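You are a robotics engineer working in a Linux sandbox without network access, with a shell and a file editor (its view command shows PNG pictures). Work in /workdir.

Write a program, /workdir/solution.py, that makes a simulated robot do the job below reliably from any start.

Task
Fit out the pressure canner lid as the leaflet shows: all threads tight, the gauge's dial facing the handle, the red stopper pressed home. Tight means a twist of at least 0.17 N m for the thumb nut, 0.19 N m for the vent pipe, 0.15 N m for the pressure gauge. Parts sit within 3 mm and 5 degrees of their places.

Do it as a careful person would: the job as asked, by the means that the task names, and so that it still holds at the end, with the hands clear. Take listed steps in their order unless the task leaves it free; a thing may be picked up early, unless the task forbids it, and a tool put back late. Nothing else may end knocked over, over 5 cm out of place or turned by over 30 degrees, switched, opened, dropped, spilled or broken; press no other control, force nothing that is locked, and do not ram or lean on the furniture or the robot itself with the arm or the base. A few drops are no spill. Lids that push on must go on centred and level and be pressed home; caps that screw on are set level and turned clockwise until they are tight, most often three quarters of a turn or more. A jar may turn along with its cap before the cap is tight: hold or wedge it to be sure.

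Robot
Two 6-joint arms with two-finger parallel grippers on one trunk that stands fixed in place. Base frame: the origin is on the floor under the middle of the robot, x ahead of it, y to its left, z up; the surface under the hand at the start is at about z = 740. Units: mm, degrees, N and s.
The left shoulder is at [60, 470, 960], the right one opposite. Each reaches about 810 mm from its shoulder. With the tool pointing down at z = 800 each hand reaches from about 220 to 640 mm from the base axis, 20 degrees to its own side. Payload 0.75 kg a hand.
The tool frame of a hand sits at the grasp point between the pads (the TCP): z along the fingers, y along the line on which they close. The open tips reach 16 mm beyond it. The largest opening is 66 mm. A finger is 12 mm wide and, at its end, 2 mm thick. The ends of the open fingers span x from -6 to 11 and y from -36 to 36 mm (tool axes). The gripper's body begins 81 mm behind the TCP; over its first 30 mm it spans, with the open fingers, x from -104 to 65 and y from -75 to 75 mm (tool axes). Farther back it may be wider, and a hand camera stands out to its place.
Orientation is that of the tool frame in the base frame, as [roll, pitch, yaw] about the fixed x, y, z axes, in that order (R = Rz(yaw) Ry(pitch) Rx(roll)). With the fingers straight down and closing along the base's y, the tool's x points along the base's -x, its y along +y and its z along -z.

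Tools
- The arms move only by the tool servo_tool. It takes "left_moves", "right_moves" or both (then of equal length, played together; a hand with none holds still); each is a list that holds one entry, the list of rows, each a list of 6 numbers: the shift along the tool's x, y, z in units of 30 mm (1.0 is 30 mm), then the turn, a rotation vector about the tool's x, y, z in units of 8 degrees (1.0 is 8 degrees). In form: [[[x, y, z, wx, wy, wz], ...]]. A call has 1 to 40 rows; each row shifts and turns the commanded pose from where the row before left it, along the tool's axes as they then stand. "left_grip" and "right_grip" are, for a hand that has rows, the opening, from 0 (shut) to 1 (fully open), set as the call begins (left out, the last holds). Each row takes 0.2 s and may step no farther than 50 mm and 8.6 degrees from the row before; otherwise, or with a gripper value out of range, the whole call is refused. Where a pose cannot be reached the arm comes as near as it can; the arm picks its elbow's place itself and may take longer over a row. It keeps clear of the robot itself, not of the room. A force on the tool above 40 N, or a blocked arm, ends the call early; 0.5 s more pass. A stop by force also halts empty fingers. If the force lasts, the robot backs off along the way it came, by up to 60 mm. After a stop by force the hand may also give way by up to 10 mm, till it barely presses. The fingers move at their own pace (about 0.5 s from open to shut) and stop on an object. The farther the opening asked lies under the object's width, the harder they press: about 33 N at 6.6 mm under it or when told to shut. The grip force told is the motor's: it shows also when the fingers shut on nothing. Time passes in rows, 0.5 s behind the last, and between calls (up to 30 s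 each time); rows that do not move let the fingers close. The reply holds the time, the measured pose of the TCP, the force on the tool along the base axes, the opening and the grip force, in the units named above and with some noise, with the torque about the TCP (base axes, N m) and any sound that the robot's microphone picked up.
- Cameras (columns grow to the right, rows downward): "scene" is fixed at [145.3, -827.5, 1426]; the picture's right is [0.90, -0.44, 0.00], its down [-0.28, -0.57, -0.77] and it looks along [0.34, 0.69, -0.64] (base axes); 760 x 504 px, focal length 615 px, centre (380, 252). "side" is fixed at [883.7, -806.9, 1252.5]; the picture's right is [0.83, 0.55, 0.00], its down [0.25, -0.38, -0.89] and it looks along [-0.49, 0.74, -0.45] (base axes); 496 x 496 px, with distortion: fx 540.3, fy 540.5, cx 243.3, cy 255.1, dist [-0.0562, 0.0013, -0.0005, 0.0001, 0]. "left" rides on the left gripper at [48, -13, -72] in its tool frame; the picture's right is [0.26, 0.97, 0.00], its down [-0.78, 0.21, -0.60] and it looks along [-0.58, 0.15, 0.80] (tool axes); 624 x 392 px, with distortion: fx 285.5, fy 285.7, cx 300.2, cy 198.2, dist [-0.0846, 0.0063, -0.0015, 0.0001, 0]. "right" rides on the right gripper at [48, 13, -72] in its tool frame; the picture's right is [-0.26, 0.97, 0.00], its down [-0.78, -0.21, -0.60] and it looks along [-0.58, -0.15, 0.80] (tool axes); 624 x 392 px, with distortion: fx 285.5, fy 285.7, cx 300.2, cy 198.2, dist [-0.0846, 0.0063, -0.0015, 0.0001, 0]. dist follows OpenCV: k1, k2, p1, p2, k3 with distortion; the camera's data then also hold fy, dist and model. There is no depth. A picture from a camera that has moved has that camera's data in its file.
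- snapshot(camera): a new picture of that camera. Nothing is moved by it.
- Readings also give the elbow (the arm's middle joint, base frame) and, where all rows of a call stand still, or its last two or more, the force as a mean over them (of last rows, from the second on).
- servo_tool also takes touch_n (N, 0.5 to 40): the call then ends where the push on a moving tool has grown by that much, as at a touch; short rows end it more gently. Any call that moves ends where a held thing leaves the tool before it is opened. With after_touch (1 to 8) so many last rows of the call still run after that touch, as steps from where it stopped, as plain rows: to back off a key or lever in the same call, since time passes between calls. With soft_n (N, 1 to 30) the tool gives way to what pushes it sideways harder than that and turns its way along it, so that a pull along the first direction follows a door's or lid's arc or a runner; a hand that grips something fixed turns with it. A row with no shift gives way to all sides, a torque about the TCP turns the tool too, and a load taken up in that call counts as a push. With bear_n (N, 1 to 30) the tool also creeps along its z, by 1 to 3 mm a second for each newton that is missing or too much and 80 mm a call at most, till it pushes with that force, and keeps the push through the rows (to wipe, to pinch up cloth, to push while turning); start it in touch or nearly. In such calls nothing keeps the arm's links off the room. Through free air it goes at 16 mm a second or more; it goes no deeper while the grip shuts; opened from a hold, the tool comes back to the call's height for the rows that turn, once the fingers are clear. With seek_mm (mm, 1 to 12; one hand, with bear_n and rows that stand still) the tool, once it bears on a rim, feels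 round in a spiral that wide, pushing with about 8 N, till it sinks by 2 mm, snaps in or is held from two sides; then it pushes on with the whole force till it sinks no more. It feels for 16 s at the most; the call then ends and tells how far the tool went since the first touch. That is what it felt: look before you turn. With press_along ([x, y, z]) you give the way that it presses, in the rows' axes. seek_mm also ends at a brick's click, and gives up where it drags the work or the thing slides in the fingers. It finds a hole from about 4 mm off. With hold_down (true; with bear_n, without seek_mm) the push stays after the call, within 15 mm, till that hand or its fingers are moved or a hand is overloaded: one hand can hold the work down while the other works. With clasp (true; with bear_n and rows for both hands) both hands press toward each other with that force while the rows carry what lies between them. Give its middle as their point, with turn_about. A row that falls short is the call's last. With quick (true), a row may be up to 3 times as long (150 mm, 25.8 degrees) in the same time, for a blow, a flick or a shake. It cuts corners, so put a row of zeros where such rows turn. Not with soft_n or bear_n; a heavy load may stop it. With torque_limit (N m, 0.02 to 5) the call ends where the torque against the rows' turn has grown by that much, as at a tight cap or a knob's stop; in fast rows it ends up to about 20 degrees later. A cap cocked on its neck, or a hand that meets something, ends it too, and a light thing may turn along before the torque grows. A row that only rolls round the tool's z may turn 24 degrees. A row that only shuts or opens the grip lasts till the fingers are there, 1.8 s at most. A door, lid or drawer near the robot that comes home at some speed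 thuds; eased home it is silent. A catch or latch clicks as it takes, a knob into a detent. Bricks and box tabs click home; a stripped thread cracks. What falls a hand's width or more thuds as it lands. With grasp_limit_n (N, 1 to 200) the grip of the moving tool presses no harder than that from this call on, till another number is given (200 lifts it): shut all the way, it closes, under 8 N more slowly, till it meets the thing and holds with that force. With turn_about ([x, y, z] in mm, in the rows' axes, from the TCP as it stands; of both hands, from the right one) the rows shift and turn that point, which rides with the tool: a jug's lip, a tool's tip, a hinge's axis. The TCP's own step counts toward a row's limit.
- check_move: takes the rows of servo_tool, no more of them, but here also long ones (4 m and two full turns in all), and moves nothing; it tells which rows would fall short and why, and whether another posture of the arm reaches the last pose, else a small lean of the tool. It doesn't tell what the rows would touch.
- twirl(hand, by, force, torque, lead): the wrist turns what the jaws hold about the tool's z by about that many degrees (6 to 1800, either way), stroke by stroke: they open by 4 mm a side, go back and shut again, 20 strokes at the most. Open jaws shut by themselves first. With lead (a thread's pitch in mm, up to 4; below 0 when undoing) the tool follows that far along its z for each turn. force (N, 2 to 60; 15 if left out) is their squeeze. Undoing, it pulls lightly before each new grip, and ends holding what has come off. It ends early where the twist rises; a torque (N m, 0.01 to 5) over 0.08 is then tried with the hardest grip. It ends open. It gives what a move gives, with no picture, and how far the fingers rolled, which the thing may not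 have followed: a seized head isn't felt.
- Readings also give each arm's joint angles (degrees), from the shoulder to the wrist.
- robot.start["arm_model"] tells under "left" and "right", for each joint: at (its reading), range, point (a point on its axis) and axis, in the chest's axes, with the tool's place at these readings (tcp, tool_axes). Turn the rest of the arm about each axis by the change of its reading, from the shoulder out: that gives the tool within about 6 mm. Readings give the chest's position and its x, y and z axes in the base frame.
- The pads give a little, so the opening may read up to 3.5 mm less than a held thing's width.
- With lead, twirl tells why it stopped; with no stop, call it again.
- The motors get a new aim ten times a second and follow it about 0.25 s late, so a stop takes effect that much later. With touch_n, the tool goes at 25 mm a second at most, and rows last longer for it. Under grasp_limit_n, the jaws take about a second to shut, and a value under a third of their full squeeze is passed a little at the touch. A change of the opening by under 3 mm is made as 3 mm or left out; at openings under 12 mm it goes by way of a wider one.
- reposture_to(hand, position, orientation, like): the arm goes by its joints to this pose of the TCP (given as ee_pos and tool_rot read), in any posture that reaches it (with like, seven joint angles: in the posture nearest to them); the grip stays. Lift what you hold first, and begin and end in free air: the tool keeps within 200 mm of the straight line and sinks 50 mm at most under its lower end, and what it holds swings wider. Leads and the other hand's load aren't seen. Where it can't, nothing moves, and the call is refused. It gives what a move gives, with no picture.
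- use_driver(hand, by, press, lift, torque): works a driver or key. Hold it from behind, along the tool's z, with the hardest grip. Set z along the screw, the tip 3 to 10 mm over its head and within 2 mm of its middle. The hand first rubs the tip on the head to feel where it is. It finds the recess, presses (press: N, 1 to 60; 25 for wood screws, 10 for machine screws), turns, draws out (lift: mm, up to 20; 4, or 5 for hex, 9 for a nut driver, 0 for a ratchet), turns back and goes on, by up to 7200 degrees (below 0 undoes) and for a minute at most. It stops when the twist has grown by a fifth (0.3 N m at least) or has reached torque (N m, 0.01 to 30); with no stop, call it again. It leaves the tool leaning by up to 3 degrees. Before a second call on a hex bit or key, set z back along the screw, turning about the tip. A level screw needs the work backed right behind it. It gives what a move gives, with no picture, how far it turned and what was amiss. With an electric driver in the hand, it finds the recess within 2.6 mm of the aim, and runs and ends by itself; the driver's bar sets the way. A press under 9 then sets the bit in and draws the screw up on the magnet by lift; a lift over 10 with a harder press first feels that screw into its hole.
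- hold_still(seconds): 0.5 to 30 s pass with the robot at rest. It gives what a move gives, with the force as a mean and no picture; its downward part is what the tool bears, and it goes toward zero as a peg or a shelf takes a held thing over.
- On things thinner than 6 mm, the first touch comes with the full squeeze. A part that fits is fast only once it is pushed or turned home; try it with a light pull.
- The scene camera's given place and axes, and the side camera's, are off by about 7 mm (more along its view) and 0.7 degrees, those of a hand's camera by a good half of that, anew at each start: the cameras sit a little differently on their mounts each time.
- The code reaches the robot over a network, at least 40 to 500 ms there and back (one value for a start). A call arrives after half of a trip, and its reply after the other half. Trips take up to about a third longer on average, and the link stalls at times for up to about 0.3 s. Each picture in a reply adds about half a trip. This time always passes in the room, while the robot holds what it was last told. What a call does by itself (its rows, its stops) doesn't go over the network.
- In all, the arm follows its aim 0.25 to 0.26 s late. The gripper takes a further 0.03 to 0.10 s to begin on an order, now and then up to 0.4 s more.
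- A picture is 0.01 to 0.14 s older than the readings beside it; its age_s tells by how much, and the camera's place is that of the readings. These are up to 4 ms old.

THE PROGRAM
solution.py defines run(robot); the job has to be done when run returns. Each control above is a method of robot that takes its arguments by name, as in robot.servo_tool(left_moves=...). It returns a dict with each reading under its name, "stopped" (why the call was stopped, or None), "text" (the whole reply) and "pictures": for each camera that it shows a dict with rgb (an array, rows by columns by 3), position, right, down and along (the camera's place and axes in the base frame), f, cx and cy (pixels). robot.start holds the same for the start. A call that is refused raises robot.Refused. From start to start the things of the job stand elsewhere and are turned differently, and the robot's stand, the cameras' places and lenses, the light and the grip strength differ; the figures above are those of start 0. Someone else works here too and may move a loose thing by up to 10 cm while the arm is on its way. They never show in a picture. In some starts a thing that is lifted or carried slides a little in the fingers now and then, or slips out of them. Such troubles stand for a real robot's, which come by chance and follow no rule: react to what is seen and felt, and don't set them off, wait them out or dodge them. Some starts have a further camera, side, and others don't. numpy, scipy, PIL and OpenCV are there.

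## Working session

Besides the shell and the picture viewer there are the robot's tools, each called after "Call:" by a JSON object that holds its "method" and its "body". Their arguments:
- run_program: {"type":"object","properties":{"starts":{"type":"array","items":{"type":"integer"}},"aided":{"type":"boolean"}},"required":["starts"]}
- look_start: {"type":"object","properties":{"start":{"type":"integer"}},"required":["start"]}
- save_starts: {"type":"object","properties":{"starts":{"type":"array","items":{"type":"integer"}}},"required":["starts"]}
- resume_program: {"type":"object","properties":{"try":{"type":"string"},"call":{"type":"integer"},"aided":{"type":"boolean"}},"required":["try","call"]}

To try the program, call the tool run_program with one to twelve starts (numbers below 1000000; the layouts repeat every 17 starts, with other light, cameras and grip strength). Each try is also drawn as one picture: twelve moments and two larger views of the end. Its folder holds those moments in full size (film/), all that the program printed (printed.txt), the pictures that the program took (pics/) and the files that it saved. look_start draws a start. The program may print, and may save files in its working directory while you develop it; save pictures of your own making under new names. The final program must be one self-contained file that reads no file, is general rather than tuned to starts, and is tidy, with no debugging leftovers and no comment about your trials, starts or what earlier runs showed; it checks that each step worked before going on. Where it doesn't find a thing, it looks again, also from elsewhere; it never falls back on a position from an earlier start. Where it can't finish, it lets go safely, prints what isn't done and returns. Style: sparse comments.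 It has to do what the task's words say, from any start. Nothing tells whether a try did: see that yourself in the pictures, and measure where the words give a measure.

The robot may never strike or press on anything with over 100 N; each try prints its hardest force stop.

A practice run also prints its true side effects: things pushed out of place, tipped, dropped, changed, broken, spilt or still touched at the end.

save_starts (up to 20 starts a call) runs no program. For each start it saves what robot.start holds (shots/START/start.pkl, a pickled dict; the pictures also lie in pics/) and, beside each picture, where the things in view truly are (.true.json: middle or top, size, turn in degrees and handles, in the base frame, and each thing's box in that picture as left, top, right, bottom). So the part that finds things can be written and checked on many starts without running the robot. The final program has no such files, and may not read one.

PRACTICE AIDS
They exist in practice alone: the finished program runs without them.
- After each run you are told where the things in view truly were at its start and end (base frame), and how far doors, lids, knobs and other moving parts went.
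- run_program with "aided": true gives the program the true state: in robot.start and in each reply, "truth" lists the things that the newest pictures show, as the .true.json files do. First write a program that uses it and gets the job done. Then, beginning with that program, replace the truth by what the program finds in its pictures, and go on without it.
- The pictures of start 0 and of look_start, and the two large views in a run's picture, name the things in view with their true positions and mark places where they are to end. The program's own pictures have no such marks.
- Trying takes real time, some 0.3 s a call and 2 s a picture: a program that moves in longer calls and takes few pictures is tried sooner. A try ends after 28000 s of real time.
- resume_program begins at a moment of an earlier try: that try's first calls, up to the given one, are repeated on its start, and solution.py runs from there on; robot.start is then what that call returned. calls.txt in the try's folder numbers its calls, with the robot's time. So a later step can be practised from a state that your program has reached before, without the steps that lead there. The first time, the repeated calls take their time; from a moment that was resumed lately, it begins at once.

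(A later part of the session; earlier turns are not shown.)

View /workdir/v/a.png

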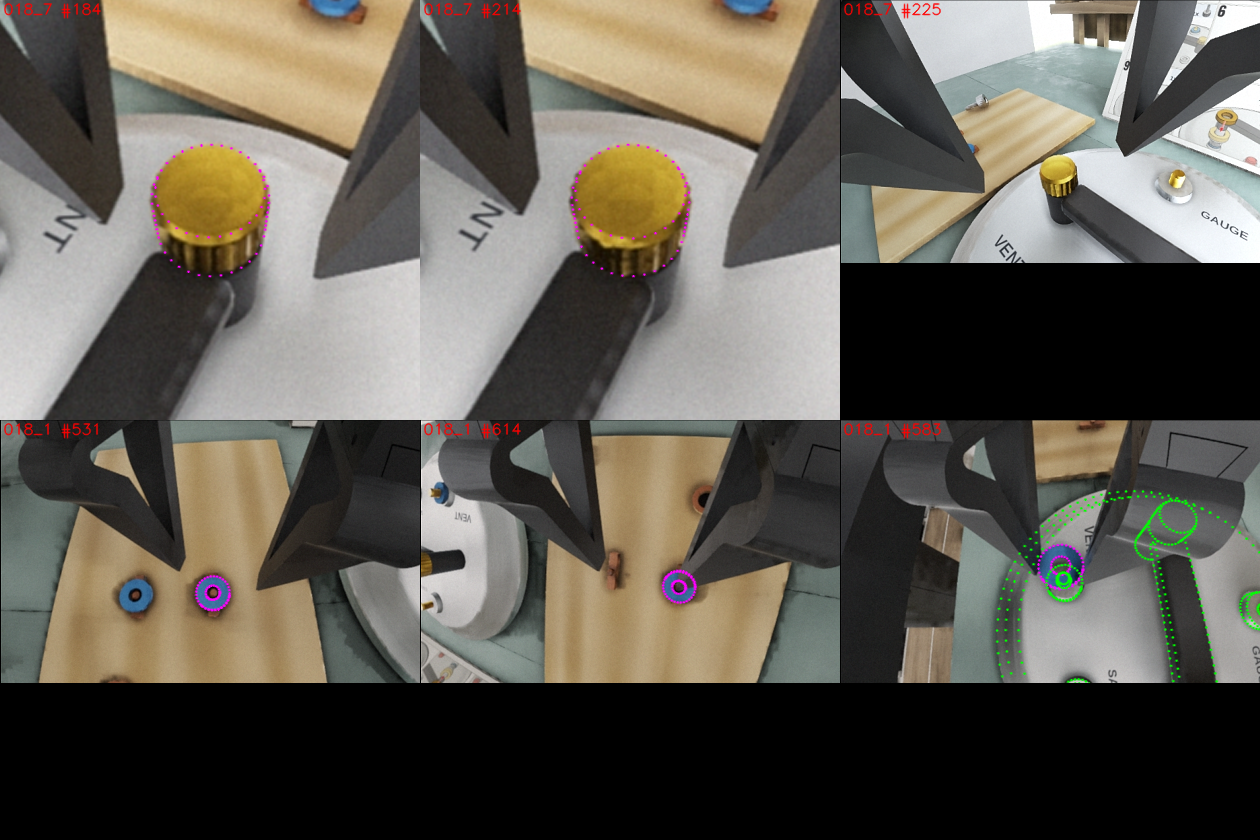

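```bash
cd /workdir; ls; ls src dev; wc -l src/*.py; cat src/a_base.py src/c_arm.py
```

```text
dev
pics
runs
shots
solution.py
src
start0
v
dev:
aims.py
base0.py
cal7.py
cal_7.pkl
cal_all.py
calls.py
cam.py
data
e10.py
e11.py
e12.py
e13.py
e14.py
e5.py
e6.py
e7.py
e8.py
e9.py
ed.py
fit1.py
kin.py
lib.py
mk.sh
mont.py
n.sh
par.sh
rec.py
sfm.py
show.py
t1.py
t10.py
t11.py
t12.py
t13.py
t14.py
t15.py
t16.py
t17.py
t18.py
t19.py
t2.py
t20.py
t21.py
t22.py
t23.py
t24.py
t25.py
t26.py
t27.py
t3.py
t4.py
t5.py
t6.py
t7.py
t8.py
t9.py
truth.py
x.py

src:
a_base.py
b_calib.py
c_arm.py
d_shapes.py
e_parts.py
f_finder.py
g_scene.py
h_plan.py
i_bench.py
j_handling.py
k_fitting.py
l_staging.py
m_job.py
   177 src/a_base.py
   197 src/b_calib.py
   168 src/c_arm.py
   172 src/d_shapes.py
    77 src/e_parts.py
   202 src/f_finder.py
   118 src/g_scene.py
   169 src/h_plan.py
   188 src/i_bench.py
   151 src/j_handling.py
   179 src/k_fitting.py
   109 src/l_staging.py
    93 src/m_job.py
  2000 total
"""Fits out a pressure canner lid with two arms. Lengths in mm, angles in degrees."""
import copy
import functools
import itertools

import cv2
import numpy as np
from scipy import ndimage, sparse
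from scipy.spatial import ConvexHull
from scipy.spatial.transform import Rotation

HANDS = ('left', 'right')
EX, EY, EZ = np.eye(3)
TABLE_Z, BOARD_Z = 740.0, 750.0


class Trouble(Exception):
    """A step did not work."""


# ---------------------------------------------------------------- geometry

def unit(v):
    v = np.asarray(v, float)
    return v / np.maximum(np.linalg.norm(v, axis=-1, keepdims=True), 1e-12)


def norm(v):
    return float(np.linalg.norm(v))


def cross(a, b):
    return np.array([a[1] * b[2] - a[2] * b[1], a[2] * b[0] - a[0] * b[2], a[0] * b[1] - a[1] * b[0]])


def skew(v):
    s = np.zeros(v.shape[:-1] + (3, 3))
    s[..., 2, 1], s[..., 0, 2], s[..., 1, 0] = v[..., 0], v[..., 1], v[..., 2]
    return s - np.swapaxes(s, -1, -2)


def rot(vector):
    vector = np.radians(np.asarray(vector, float))
    if vector.ndim == 1:
        return cv2.Rodrigues(vector)[0]
    return Rotation.from_rotvec(vector.reshape(-1, 3)).as_matrix().reshape(*vector.shape, 3)


def rotvec(matrix):
    return Rotation.from_matrix(matrix).as_rotvec(degrees=True)


def wrap(angle, period=360.0):
    return (angle + period / 2) % period - period / 2


def heading(v):
    return float(np.degrees(np.arctan2(v[1], v[0])))


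def bearing(angle):
    return np.array([np.cos(np.radians(angle)), np.sin(np.radians(angle)), 0.0])


def angle_between(a, b):
    return float(np.degrees(np.arccos(np.clip(unit(a) @ unit(b), -1, 1))))


def pose(position=(0, 0, 0), rotation=np.eye(3)):
    t = np.zeros(np.broadcast_shapes(np.shape(position)[:-1], np.shape(rotation)[:-2]) + (4, 4))
    t[..., :3, :3], t[..., :3, 3], t[..., 3, 3] = rotation, position, 1
    return t


def spun(angle):
    return pose(rotation=rot(np.multiply.outer(angle, EZ)))


def inverse(t):
    return np.linalg.inv(t)


def apply(t, points):
    """Points carried by one pose, or by each of many."""
    shift = t[:3, 3] if t.ndim == 2 else t[..., None, :3, 3]
    return np.asarray(points, float) @ np.swapaxes(t[..., :3, :3], -1, -2) + shift


def shifted(t, by):
    return pose(by) @ t


def turned(t, vector, about):
    return pose(about, rot(vector)) @ pose(-np.asarray(about, float)) @ t


def blend(a, b, share):
    turn = rotvec(b[:3, :3] @ a[:3, :3].T)
    return pose(a[:3, 3] + share * (b[:3, 3] - a[:3, 3]), rot(share * turn) @ a[:3, :3])


def upright(t):
    return pose(t[:3, 3]) @ spun(heading(t[:3, 0]))


def tilt(t):
    return angle_between(t[:3, 2], EZ)


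def turn_between(a, b):
    return norm(rotvec(a[:3, :3] @ b[:3, :3].T))


def frame_along(z, x=EX):
    """A rotation with this z axis and its x axis as near to x as can be."""
    z = unit(z)
    y = cross(z, x)
    y = unit(y if norm(y) > 1e-6 else cross(z, EY))
    return np.column_stack([cross(y, z), y, z])


def pointing_down(facing, lean=0.0):
    """Tool axes: the camera looks toward `facing`, and the fingers lean that way by `lean`."""
    return rot(facing * EZ) @ rot(-lean * EY) @ np.diag([-1.0, 1.0, -1.0])


# ---------------------------------------------------------------- kinematics

UPPER_ARM = np.array([59.55, 0.0, 300.0])
FOREARM, HAND_LENGTH = 300.0, 199.7
JOINT_LOW = np.array([-165.0, -95.0, 22.0, -148.0, 14.0, -168.0])
JOINT_HIGH = np.array([165.0, 68.0, 152.0, 148.0, 122.0, 168.0])


class Chain:
    """The six joints of one arm."""

    def __init__(self, hand):
        self.side = 1.0 if hand == 'left' else -1.0
        self.shoulder = np.array([60.0, 470.0 * self.side, 960.0])
        roll = -self.side * EZ
        self.axes = np.array([roll, EY, EY, roll, EY, roll])
        self.links = np.array([0 * EZ, UPPER_ARM, 0 * EZ, FOREARM * EZ, 0 * EZ, HAND_LENGTH * EZ])

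    def frames(self, q):
        """The tool's pose, and a point and the axis of each joint."""
        r, p, points, axes = np.eye(3), self.shoulder, [], []
        for angle, axis, link in zip(q, self.axes, self.links):
            points.append(p)
            axes.append(r @ axis)
            r = r @ rot(angle * axis)
            p = p + r @ link
        return pose(p, r), np.array(points), np.array(axes)

    def forward(self, q):
        return self.frames(q)[0]

    def solve(self, tool):
        """Joint angles for one pose or many, elbow up; beyond its length, those of the stretched arm."""
        x, y, z = np.moveaxis(tool[..., :3, 3] - HAND_LENGTH * tool[..., :3, 2] - self.shoulder, -1, 0)
        upper, offset = norm(UPPER_ARM), np.arctan2(UPPER_ARM[0], UPPER_ARM[2])
        cosine = np.clip((x * x + y * y + z * z - upper ** 2 - FOREARM ** 2) / (2 * upper * FOREARM), -1, 1)
        bend = np.arccos(cosine)
        lift = np.arctan2(np.hypot(x, y), z) - np.arctan2(FOREARM * np.sin(bend), upper + FOREARM * cosine)
        waist, shoulder, elbow = np.degrees([np.arctan2(y, x), lift - offset, bend + offset])
        r = rot(np.multiply.outer(-shoulder - elbow, EY)) @ rot(np.multiply.outer(-waist, EZ)) @ tool[..., :3, :3]
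        forearm, pitch, roll = np.degrees([np.arctan2(r[..., 1, 2], r[..., 0, 2]), np.arccos(r[..., 2, 2].clip(-1, 1)),
                                           np.arctan2(r[..., 2, 1], -r[..., 2, 0])])
        return np.stack([-self.side * waist, shoulder, elbow, -self.side * forearm, pitch, -self.side * roll], -1)

    def gravity(self, q):
        """The joints' torques (N m) under the arm's own weight, roughly."""
        tool, points, axes = self.frames(q)
        masses = [(0.8, (points[1] + points[2]) / 2, 1), (0.8, (points[2] + points[4]) / 2, 2),
                  (0.9, points[4] + 75 * tool[:3, 2], 5)]
        return np.array([sum(cross(c - points[j], -9.8e-3 * m * EZ) @ axes[j] for m, c, last in masses if j <= last)
                         for j in range(6)])


# ---------------------------------------------------------------- moving an arm

FULL_OPENING = 66.0
STIFFNESS = np.array([0.75, 4.6, 4.0, 0.18, 0.65, 0.18])
SMALLEST_STEP = np.array([0.03, 0.06, 0.12, 0.08, 0.1, 0.2])


class Stopped(Trouble):
    """The robot ended a move early."""


class Friction:
    """How far each joint's aim must lead it: the middle and half-width of its dead band, learnt on the way."""

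    def __init__(self, chain):
        self.chain = chain
        self.band = np.array([[0, 0.12], [0.55, 0.4], [0.1, 0.42], [0, 0.15], [-0.1, 0.25], [0, 0.22]])
        self.doubt = np.tile(np.diag([0.5, 0.3]), (6, 1, 1))

    def lead(self, q, way):
        lead = self.band[:, 0] + way * self.band[:, 1]
        lead[1] += (0.06 * way[1] - 0.13) * self.chain.gravity(q)[1]
        return lead

    def travelled(self, distance):
        self.doubt[:, 0, 0] = np.minimum(self.doubt[:, 0, 0] + 0.02 + (distance / 300) ** 2, 1.0)
        self.doubt[:, 1, 1] = np.minimum(self.doubt[:, 1, 1] + 0.004 + (distance / 1200) ** 2, 0.3)

    def learn(self, q, way, lag):
        surprise = np.clip(lag - self.lead(q, way), -0.7, 0.7)
        for j in np.flatnonzero(way):
            seen = np.array([1.0, way[j]])
            gain = self.doubt[j] @ seen / (seen @ self.doubt[j] @ seen + 1)
            self.band[j] += gain * surprise[j]
            self.doubt[j] -= np.outer(gain, seen @ self.doubt[j])
        self.band[:, 1] = np.maximum(self.band[:, 1], 0.04)


class Arm:
    """Moves one arm to true poses."""

    def __init__(self, robot, hand):
        self.robot, self.hand, self.model = robot, hand, ArmModel(hand)
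        self.chain, self.side = self.model.chain, self.model.chain.side
        self.friction = Friction(self.chain)
        self.read(robot.start)
        self.aim, self.aim_known, self.parked = self.q.copy(), False, False

    def read(self, reply):
        axes = Rotation.from_euler('xyz', reply[self.hand + '_tool_rot'], degrees=True).as_matrix()
        self.q = self.chain.solve(pose(reply[self.hand + '_ee_pos'], axes))
        self.opening, self.reply = float(reply[self.hand + '_grip_width']), reply
        self.force, self.torque = (np.array(reply[self.hand + name]) for name in ('_ft_force', '_ft_torque'))

    @property
    def tool(self):
        return self.model.tool(self.q)

    def look(self):
        reply = self.robot.snapshot(camera=self.hand)
        view = View(reply['pictures'][self.hand], self.model, self.opening)
        self.q = view.q
        return view

    def send(self, aims, opening=None, **options):
        """Plays the joints' aims as rows."""
        rows, last = [], self.chain.forward(self.aim)
        for aim in aims:
            goal = self.chain.forward(aim)
            step = inverse(last) @ goal
            shift, turn = norm(step[:3, 3]), rotvec(step[:3, :3])
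            parts = int(max(shift / 49, norm(turn) / (23.5 if shift + norm(turn[:2]) < 1e-6 else 8.5))) + 1
            for target in [blend(last, goal, (k + 1) / parts) for k in range(parts)]:
                step, last = inverse(last) @ target, target
                rows.append(np.r_[step[:3, 3] / 30, rotvec(step[:3, :3]) / 8].round(9).tolist())
        if opening is not None:
            options[self.hand + '_grip'] = float(np.clip(opening / FULL_OPENING, 0, 1))
        for k in range(0, len(rows), 40):
            self.read(self.robot.servo_tool(**{self.hand + '_moves': [rows[k:k + 40]]}, **options))
            if self.reply['stopped']:
                self.aim, self.aim_known = self.q.copy(), False
                raise Stopped(self.reply['stopped'])
        self.aim = np.array(aims[-1])

    def anchor(self):
        """In free air: sets the commanded pose, which a stop leaves uncertain."""
        aim = self.resting()
        goal = self.chain.forward(aim)
        try:
            self.read(self.robot.reposture_to(
                hand=self.hand, position=goal[:3, 3].tolist(), like=np.insert(aim, 2, 0).tolist(),
                orientation=Rotation.from_matrix(goal[:3, :3]).as_euler('xyz', degrees=True).tolist()))
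        except self.robot.Refused:
            return
        self.aim, self.aim_known = aim, not self.reply['stopped']

    def resting(self):
        return self.q + self.friction.lead(self.q, np.zeros(6))

    def bend(self, q, force, twist=0.0):
        """How far the aims must lead the soft joints for a force at the tool and a twist about the vertical."""
        tool, points, axes = self.chain.frames(q)
        return ((np.cross(tool[:3, 3] - points, force) / 1000 + twist * EZ) * axes).sum(1) / STIFFNESS

    def follow(self, path, opening=None, free=True, rest=0, extra=0.0, **options):
        """Runs through joint angles, one a row. Joints that need not move are left slack."""
        aims, start = [], self.tool
        last, way, run = self.q, np.zeros(6), np.zeros(6)
        for q in np.array(path):
            step = q - last
            moving = np.abs(step) > SMALLEST_STEP * np.where(np.sign(step) == way, 0, 1)
            run = np.where(moving, np.where(np.sign(step) == way, run, 0) + np.abs(step), run)
            way, last = np.where(moving, np.sign(step), way), np.where(moving, q, last)
            aims.append(last + self.friction.lead(last, way) + extra)
        self.send(aims + aims[-1:] * rest, opening, **options)
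        self.friction.travelled(norm(self.tool[:3, 3] - start[:3, 3]))
        if free and self.aim_known:
            self.friction.learn(last, way * (run > 0.4) * (np.abs(step) < 2.5 + 3 * rest), self.aim - self.q)

    def line(self, goal, pace=25.0, start=None):
        """Joint angles along a straight way of the tool."""
        start = self.tool if start is None else start
        step = inverse(start) @ goal
        parts = int(max(norm(step[:3, 3]) / pace, norm(rotvec(step[:3, :3])) / min(pace / 2, 7.5))) + 1
        path = np.array([self.model.motor_angles(blend(start, goal, (k + 1) / parts)) for k in range(parts)])
        if path[:, 2].min() < JOINT_LOW[2] - 8 or np.abs(np.diff(path, axis=0)).max(initial=0) > 60:
            raise Trouble('a pose is beyond the reach of the %s arm' % self.hand)
        return path

    def sweep(self, goal, pace=45.0, start=None):
        """Joint angles along a straight way of the joints."""
        start = self.q if start is None else start
        tools = [self.chain.forward(start + (goal - start) * share) for share in np.linspace(0, 1, 7)]
        steps = [inverse(a) @ b for a, b in zip(tools, tools[1:])]
        parts = int(6 * max(max(norm(s[:3, 3]) / pace, norm(rotvec(s[:3, :3])) / 7.8) for s in steps)) + 1
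        return [start + (goal - start) * (k + 1) / parts for k in range(parts)]

    def lifted(self, q, height):
        """Joint angles with the arm raised from the shoulder, so that the tool is at least this high."""
        while self.chain.forward(q)[2, 3] < height and q[1] > JOINT_LOW[1] + 10:
            q = q - 1.5 * np.eye(6)[1]
        return q

    def move(self, goal, pace=25.0, opening=None, free=True, rest=0):
        self.follow(self.line(goal, pace), opening, free, rest)

    def settle(self, goal, point=(0, 0, 0), within=0.8, height=2.0, tries=4):
        """Corrects until a point of the tool is where the goal has it."""
        for _ in range(tries):
            miss = apply(goal, point) - apply(self.tool, point)
            if norm(miss[:2]) < within and abs(miss[2]) < height and turn_between(goal, self.tool) < 1.5:
                return True
            self.move(goal, rest=1)
        return False

    def grip(self, opening, force=200.0):
        self.send([self.aim], opening, grasp_limit_n=force)
        return self.opening

    def relax(self):
        self.send([self.resting()])

    def roll(self, angle, pace=23.0):
        """Turns the wrist clockwise, as seen from behind the hand."""
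        parts = int(abs(angle) / pace) + 1
        self.send([self.aim - self.side * angle * (k + 1) / parts * np.eye(6)[5] for k in range(parts)])
```

```bash
cd /workdir; cat src/i_bench.py src/j_handling.py
```

```text
# ---------------------------------------------------------------- getting about, and looking

PARK = (250, 450, 1030, 0, 0, 0)
# x, y, z, facing, lean and bank of the left hand; the right hand's are their mirror images.
SURVEY = [(340, 420, 970, -30, -10, -25), (380, 410, 990, -90, -25, -5), (420, 460, 980, -90, -5, -5),
          (520, 280, 980, -60, -30, 25), (490, 230, 950, -80, -15, 15), (450, 10, 930, -80, 35, -10),
          (260, 0, 970, -100, -15, 0), (380, 0, 1010, 30, -30, -25), (450, 160, 990, 50, -30, -10),
          (430, 330, 1010, 50, -25, -25), (250, 100, 980, -20, -5, -5), (230, 80, 960, 20, 35, -25)]


def mirrored(arm, x, y, z, facing, lean, bank):
    return pose([x, y * arm.side, z], rot(facing * arm.side * EZ) @ rot(bank * arm.side * EX) @ pointing_down(0, lean))


def back(distance):
    return pose(-distance * EZ)


def hide(view, shape, place):
    """Leaves out of a view what a shape covers."""
    view.clear, view.layers = view.clear & ~paint(view, shape, place, 4), None


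class Bench:
    """Both arms in the scene."""

    def __init__(self, robot):
        self.arms, self.scene = [Arm(robot, hand) for hand in HANDS], Scene()

    def other(self, arm):
        return self.arms[arm is self.arms[0]]

    def held(self, arm):
        return next((part for part in self.scene.parts if part.arm is arm), None)

    def relief(self, without=None):
        return Relief(self.scene.heights(without))

    def travel(self, arm, goal, opening=None, together=False):
        """Goes to a pose by the joints, as low as things and the other hand allow."""
        other, part, relief = self.other(arm), self.held(arm), self.relief()
        if not together:
            self.park(other)
        hand, end, ways = Hand(round(min(opening or arm.opening, 54))), arm.model.motor_angles(goal), []
        points = hand.points[::2] if part is None else np.vstack([hand.points[::2], apply(part.in_hand, part.kind.points)])
        for height in (0, 810, 840, 870, 900, 940, 990, 1060):
            corners = [arm.q, arm.lifted(arm.q, height), arm.lifted(end, height), end]
            legs = [(a, b) for a, b in zip(corners, corners[1:]) if np.any(a != b)]
            tools = np.array([arm.tool] + [arm.model.tool(q) for a, b in legs for q in arm.sweep(b, 15, a)])
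            near, far = relief.room(tools, points), relief.room(tools, points, 'wide')
            gone, left = (np.linalg.norm(tools[:, :2, 3] - tools[k, :2, 3], axis=1) for k in (0, -1))
            room = np.where(np.minimum(gone, left) > 30, far - 14, near - np.minimum(np.where(gone < left, near[0], near[-1]) - 3, 10))
            if not other.parked:
                apart = Hand(round(min(other.opening, 54))).gap_to(hand, inverse(other.tool) @ tools)
                room = np.minimum(room, apart - min(apart[0], apart[-1], 40) + 5)
            ways.append((room.min(), legs))
            if room.min() > 0:
                break
        room, legs = max(ways, key=lambda way: way[0])
        note('travel' if room > 0 else 'TIGHT WAY', arm.hand, height, room, goal[:3, 3], end)
        arm.parked = False
        arm.follow([q for a, b in legs for q in arm.sweep(b, 35, a) + [b]], opening)

    def park(self, arm):
        if not arm.parked:
            self.travel(arm, mirrored(arm, *PARK), together=True)
            arm.parked = True

    def look(self, arm):
        view = arm.look()
        mask_fingers(view, 5)
        return view

    def look_round(self):
        """Views of the whole table from both hands."""
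        views = []
        for arm in self.arms:
            for place in SURVEY:
                self.travel(arm, mirrored(arm, *place), None if self.held(arm) else FULL_OPENING)
                views.append(self.look(arm))
                views[-1].reading = np.array(arm.reply[arm.hand + '_ee_pos'])
                if self.held(arm):
                    hide(views[-1], self.held(arm).kind.shape, arm.tool @ self.held(arm).in_hand)
        self.park(self.arms[1])
        return views

    def calibrate(self, views):
        for arm in self.arms:
            own = [view for view in views if view.model is arm.model]
            arm.model.camera_offset = np.mean([view.given[:3, 3] - view.reading for view in own], 0)
        for view in views:
            view.update()
        points, seen = feature_tracks(views, [cv2.erode(view.clear, np.uint8(disc(7))) > 0 for view in views])
        if len(points) < 60:
            raise Trouble('the cameras see too little to be calibrated')
        misses = adjust(views, points, seen)
        note('calibrated', len(points), np.median(misses), (misses < 1.2).mean())
        if np.median(misses) > 1:
            raise Trouble('the views do not agree')
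        for arm in self.arms:
            arm.model.grey = middle_grey([view for view in views if view.model is arm.model])

    def close_looks(self, point, count=2, arms=None):
        views, relief = [], self.relief()
        for _ in range(count):
            arm, tool = viewpoint(arms or [a for a in self.arms if not self.held(a)], point, relief, views)
            self.travel(arm, tool, None if self.held(arm) else FULL_OPENING)
            views.append(self.look(arm))
            if self.held(arm):
                hide(views[-1], self.held(arm).kind.shape, arm.tool @ self.held(arm).in_hand)
        return views

    def locate(self, part):
        """Sees closely how a loose part lies. Where it is not as last seen, looks around there, then everywhere."""
        scene, kind = self.scene, part.kind
        for attempt in range(5):
            if part.place is None:
                scene.read(self.look_round())
                if part.place is None:
                    continue
            last, mark = part.middle, apply(part.place, kind.mark)
            views = self.close_looks(last)
            ground = look_up(raised(scene.ground, moved(LID_BODY, scene.lid)), mark)
            known = search(kind.shape, [part.place], views, 4, 3, 5)
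            place, score = search_part(kind, mark[:2], ground, views)
            note('locate', kind.name, known[1], score, apply(known[0] - part.place, kind.middle), tilt(part.place), tilt(known[0]), tilt(place))
            if known[1] > score - 0.03:
                place, score = right_way_round(kind, known[0], views), known[1]
            part.place = place if score > 0.85 * kind.sure else None
            if part.place is not None:
                return views
            if attempt < 3:
                self.look_near(part, last, views)
        raise Trouble('the %s is not to be found' % kind.name)

    def look_near(self, part, point, views=()):
        """Looks for a lost part around a point."""
        views, relief = list(views), self.relief()
        for turn in (0, 90, 180, 270):
            spot = np.r_[point[:2], BOARD_Z] + 45 * bearing(turn)
            arm, tool = viewpoint([a for a in self.arms if not self.held(a)], spot, relief, views[-1:], far=True)
            self.travel(arm, tool, FULL_OPENING)
            views.append(self.look(arm))
        self.scene.find(part.kind, views, point)

    def sight_lid(self, views, point, doubt=3.0):
        """Fits the lid to views, most exactly at one of its points."""
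        scene = self.scene
        shape, place = scene.lid_shape(), scene.lid
        if doubt > 3:
            turns = np.arange(-doubt // 3, doubt // 3 + 1, 2.0)
            place = search(shape[len(LID_BODY):], place @ spun(turns), views, doubt, 0)[0]
        place, share, _ = fit(shape, place, views, (4, 4, 2, 0.4, 0.4, 2.5), (6, 4, 3, 2, 2, 1.5))
        score = np.mean([match(shape[len(LID_BODY):], place, view, np.zeros((1, 3))) for view in views]) + share / 2
        note('lid', share, score, apply(place - scene.lid, point), turn_between(place, scene.lid), tilt(place))
        if score < 0.5:
            return doubt < 15 and self.sight_lid(views, point, 18.0)
        scene.place_lid(shifted(upright(place), apply(place - upright(place), point)))
        return True

    def find_lid(self, point=LID_TOP * EZ, arms=None):
        views = self.close_looks(apply(self.scene.lid, point), 2, arms)
        if not self.sight_lid(views, point, 8.0):
            self.scene.read(self.look_round())
        return views

    def check_hold(self, part, view):
        """Sees how a part sits in the fingers, where it may have slid or swung."""
        arm, kind = part.arm, part.kind
        pad, axes = apply(view.tool, [PAD, 0, 11]), view.tool[:3, :3]
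        shifts = np.array(list(itertools.product(range(-8, 9, 2), [0], range(-6, 11, 2)))) @ axes.T
        banks = (0, -6, 6, -12, 12, -17, 17) if kind is HANDLE else (0,)
        starts = [turned(view.tool @ part.in_hand, axes @ [bank, swing, 0], pad)
                  for bank in banks for swing in (0, -7, 7, -15, 15, -25, 25)]
        scores = np.array([match(kind.shape, start, view, shifts) for start in starts])
        starts = starts[:1] + [shifted(starts[k], shifts[scores[k].argmax()]) for k in np.argsort(-scores.max(1))[:2]]
        found = []
        for start in starts:
            place, share, _ = fit(kind.shape, start, [view], (3, 0.6, 3, 2, 5, 1.5), axes=axes)
            found.append((share / 2 + match(kind.shape, place, view, np.zeros((1, 3)))[0] + 0.04 * (start is starts[0]), place))
        score, place = max(found, key=lambda f: f[0])
        note('hold', kind.name, score, apply(inverse(view.tool) @ place, kind.middle), apply(inverse(view.tool) @ place - part.in_hand, kind.middle), rotvec(axes.T @ place[:3, :3] @ part.in_hand[:3, :3].T), arm.opening)
        if score > 0.4:
            part.in_hand = inverse(view.tool) @ place
        part.place = view.tool @ part.in_hand
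        keep(view, kind.shape, part.place)


# ---------------------------------------------------------------- picking up and passing on

def pinched(kind, place, grasp):
    """A part's pose in the hand once the fingers have centred and squared it; `place` is that before."""
    closing = place[:3, :3] @ grasp.tool[:3, 1]
    if kind.round:
        closing = unit(EY - place[1, 2] * place[:3, 2])
    middle = apply(place, grasp.middle)
    return shifted(turned(place, np.degrees(cross(closing * np.sign(closing[1]), EY)), middle), -middle[1] * EY)


def respun(kind, place, like):
    """A part's pose, with the spin that a symmetric part leaves open set as in another pose."""
    turn = heading(place[:3, :3].T @ like[:3, 0])
    return place @ spun(turn if kind.round else 180.0 * (abs(turn) > 90))


class Handling(Bench):
    """Gets a part into a hand that can bring it to its goal."""

    def fetch(self, part, goals, threaded):
        kind = part.kind
        for _ in range(6):
            if not part.arm:
                self.pick(part, goals, threaded)
            arm, given, relief = part.arm, inverse(part.in_hand), self.relief()
            direct, lean = pose_costs(arm, goals @ given, part.hand, relief).min(), angle_between(given[:3, 2], -EZ)
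            if threaded and (lean > 12 or norm(apply(given, 11 * EZ)[:2]) > 7):
                direct = np.inf
            note('direct', arm.hand, direct, lean)
            if direct < SET_DOWN + 1:
                return
            delivery = delivery_costs(self.arms, kind, goals, threaded, relief)
            taker = min(self.arms, key=lambda a: delivery[a].min())
            stood = SET_DOWN + delivery[taker].min() if kind is NUT and lean < 52 else np.inf
            costs, poses = passing_costs(kind, given, part.hand)
            costs += passed_on(kind, delivery, 1)[self.other(arm)]
            worthwhile = [k for k in np.argsort(costs)[:8] if costs[k] < min(direct, stood)]
            if not any(self.hand_over(part, grasps(kind)[k], poses[k]) for k in worthwhile):
                if direct <= min(stood, 30):
                    return
                self.put_down(part, taker)
        raise Trouble('the %s cannot be brought into a fitting grasp' % kind.name)

    def pick(self, part, goals, threaded):
        kind, views = part.kind, self.locate(part)
        relief = self.relief(part)
        options = {arm: pick_options(arm, part, relief) for arm in self.arms}
        onward = passed_on(kind, delivery_costs(self.arms, kind, goals, threaded, relief), 2)
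        costs = np.array([options[arm][0] + onward[arm] for arm in self.arms])
        which, k = np.unravel_index(costs.argmin(), costs.shape)
        arm, cost = self.arms[which], costs.min()
        if not np.isfinite(cost):
            raise Trouble('no grasp gets the %s to its place' % kind.name)
        grasp, grip = grasps(kind)[k], inverse(part.place) @ options[arm][1][k]
        note('pick', kind.name, arm.hand, cost, grasp.middle, 'lean', angle_between((part.place @ grip)[:3, 2], -EZ), angle_between(grip[:3, 2], -EZ))
        self.travel(arm, part.place @ grip @ back(30), grasp.hand.opening + 6)
        view = self.look(arm)
        place, score = search(kind.shape, [part.place], [view], 4, 0, 1)
        if score < 0.6 * kind.sure:
            raise Trouble('the %s is no longer where it was' % kind.name)
        place = fit(kind.shape, shifted(part.place, apply(place - part.place, kind.middle)), [view], (2, 2, 0.1, 0.3, 0.3, 2), REACHES[2:])[0]
        note('last look', score, apply(place - part.place, kind.middle), turn_between(place, part.place))
        part.place = respun(kind, place, part.place) if kind.round else place
        keep(view, kind.shape, part.place)
        self.take(arm, part, grasp, part.place @ grip)
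        up = list(arm.line(shifted(arm.tool, 25 * EZ), 7))
        arm.follow(up + arm.sweep(arm.lifted(up[-1], arm.tool[2, 3] + 45), 12, up[-1]), rest=1)
        self.check_hold(part, self.look(arm))

    def close_on(self, arm, grasp, tool, name):
        """Goes round a thing with open fingers, and shuts them. Returns the tool's pose before that."""
        arm.move(tool @ back(12), 8, grasp.hand.opening)
        arm.settle(tool @ back(12), 12 * EZ, 1.5, 3, 2)
        arm.move(tool, 4, free=False)
        arm.settle(tool, 12 * EZ, 1.3, 1.5, 2)
        before = arm.tool
        arm.grip(0)
        note('shut', apply(inverse(tool) @ before, 12 * EZ) - 12 * EZ, arm.opening, grasp.hand.width)
        if not -5 < arm.opening - grasp.hand.width < 3:
            arm.grip(grasp.hand.opening)
            arm.move(tool @ back(35), 8)
            raise Trouble('the fingers did not close on the %s' % name)
        return before

    def take(self, arm, part, grasp, tool):
        tool = self.close_on(arm, grasp, tool, part.kind.name)
        part.arm, part.hand, part.in_hand = arm, grasp.hand, pinched(part.kind, inverse(tool) @ part.place, grasp)

    def release(self, part, distance=40):
        arm = part.arm
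        arm.grip(part.hand.opening)
        part.arm, part.place = None, arm.tool @ part.in_hand
        arm.move(arm.tool @ back(distance), 8, free=False)

    def hand_over(self, part, grasp, taken):
        """Passes a part to the other hand, which sees for itself where the part is."""
        giver, taker, kind = part.arm, self.other(part.arm), part.kind
        place = meeting(part, taker, taken, (part.hand, grasp.hand), self.scene.lid, self.relief())
        if place is None:
            return False
        note('hand over', kind.name, giver.hand, place[:3, 3], grasp.middle, angle_between(taken[:3, 2], -EZ), angle_between(taken[:3, 2], inverse(part.in_hand)[:3, 2]))
        self.travel(giver, place @ inverse(part.in_hand))
        self.check_hold(part, self.look(giver))
        shape = kind.shape + moved(fingers(giver.opening), inverse(part.in_hand))
        self.travel(taker, part.place @ taken @ back(90), grasp.hand.opening + 6, together=True)
        for distance, reach in ((50, 10), (28, 4)):
            taker.move(part.place @ taken @ back(distance), 12, rest=1)
            view = self.look(taker)
            place, score = search(shape, [part.place], [view], reach, reach * 0.6, 1.5)
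            note('sees', score, apply(place - part.place, kind.middle), turn_between(place, part.place))
            keep(view, shape, place)
            part.place = respun(kind, place, part.place)
        opening = part.hand.opening
        self.take(taker, part, grasp, part.place @ taken)
        giver.grip(opening)
        giver.move(giver.tool @ back(80), 10)
        self.park(giver)
        self.check_hold(part, self.look(taker))
        return True

    def put_down(self, part, taker):
        """Lays a held part, upright if that can be, on a flat spot where the taker can get it from above."""
        arm, kind, scene, relief = part.arm, part.kind, self.scene, self.relief()
        heights, size = relief.tight[::CELL, ::CELL], np.ptp(kind.points, axis=0).max() / 2
        high, low = (pick(heights, footprint=disc((size + more) / CELL))
                     for pick, more in ((ndimage.maximum_filter, 22), (ndimage.minimum_filter, 8)))
        flat = (ndimage.binary_erosion(scene.table, iterations=15) & (high - low < 1.5) & (high < TABLE_Z + 45))[::3, ::3]
        spots = level(heights)[::3, ::3][flat]
        given, places = inverse(part.in_hand), []
        for rest in kind.rests:
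            attitudes = pose(rotation=rot(rest * EY)) @ kind.spins
            attitude = attitudes[(attitudes @ given)[:, 2, 2].argmin()] @ pose(-kind.middle)
            places.append(spun(np.arange(0.0, 360, 30)) @ shifted(attitude, -apply(attitude, kind.points)[:, 2].min() * EZ))
        places = pose(spots)[:, None] @ np.vstack(places)
        above = pose(spots + 20 * EZ)[:, None] @ spun(np.arange(0.0, 360, 60)) @ pose(rotation=pointing_down(0))
        cost = (reach_costs(arm, places @ given) + reach_costs(taker, above).min(1)[:, None].clip(max=20)
                + 4 * (places[..., 2, 2] < 0.9) + np.linalg.norm(spots - scene.lid[:3, 3], axis=1)[:, None] / 200)
        places = places.reshape(-1, 4, 4)[np.argsort(cost, None)[:200]]
        cost = np.sort(cost, None)[:200] + relief.cost(shifted(places, 3 * EZ) @ given, part.hand.points)
        if not np.isfinite(cost.min(initial=np.inf)):
            raise Trouble('there is no room to put the %s down' % kind.name)
        place = places[cost.argmin()]
        note('put down', kind.name, cost.min(), place[:3, 3], tilt(place))
        self.travel(arm, shifted(place, 25 * EZ) @ given)
        self.check_hold(part, self.look(arm))
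        arm.move(shifted(place, 6 * EZ) @ inverse(part.in_hand), 6)
        arm.move(shifted(place, -2 * EZ) @ inverse(part.in_hand), 2.5, free=False)
        self.release(part)
```

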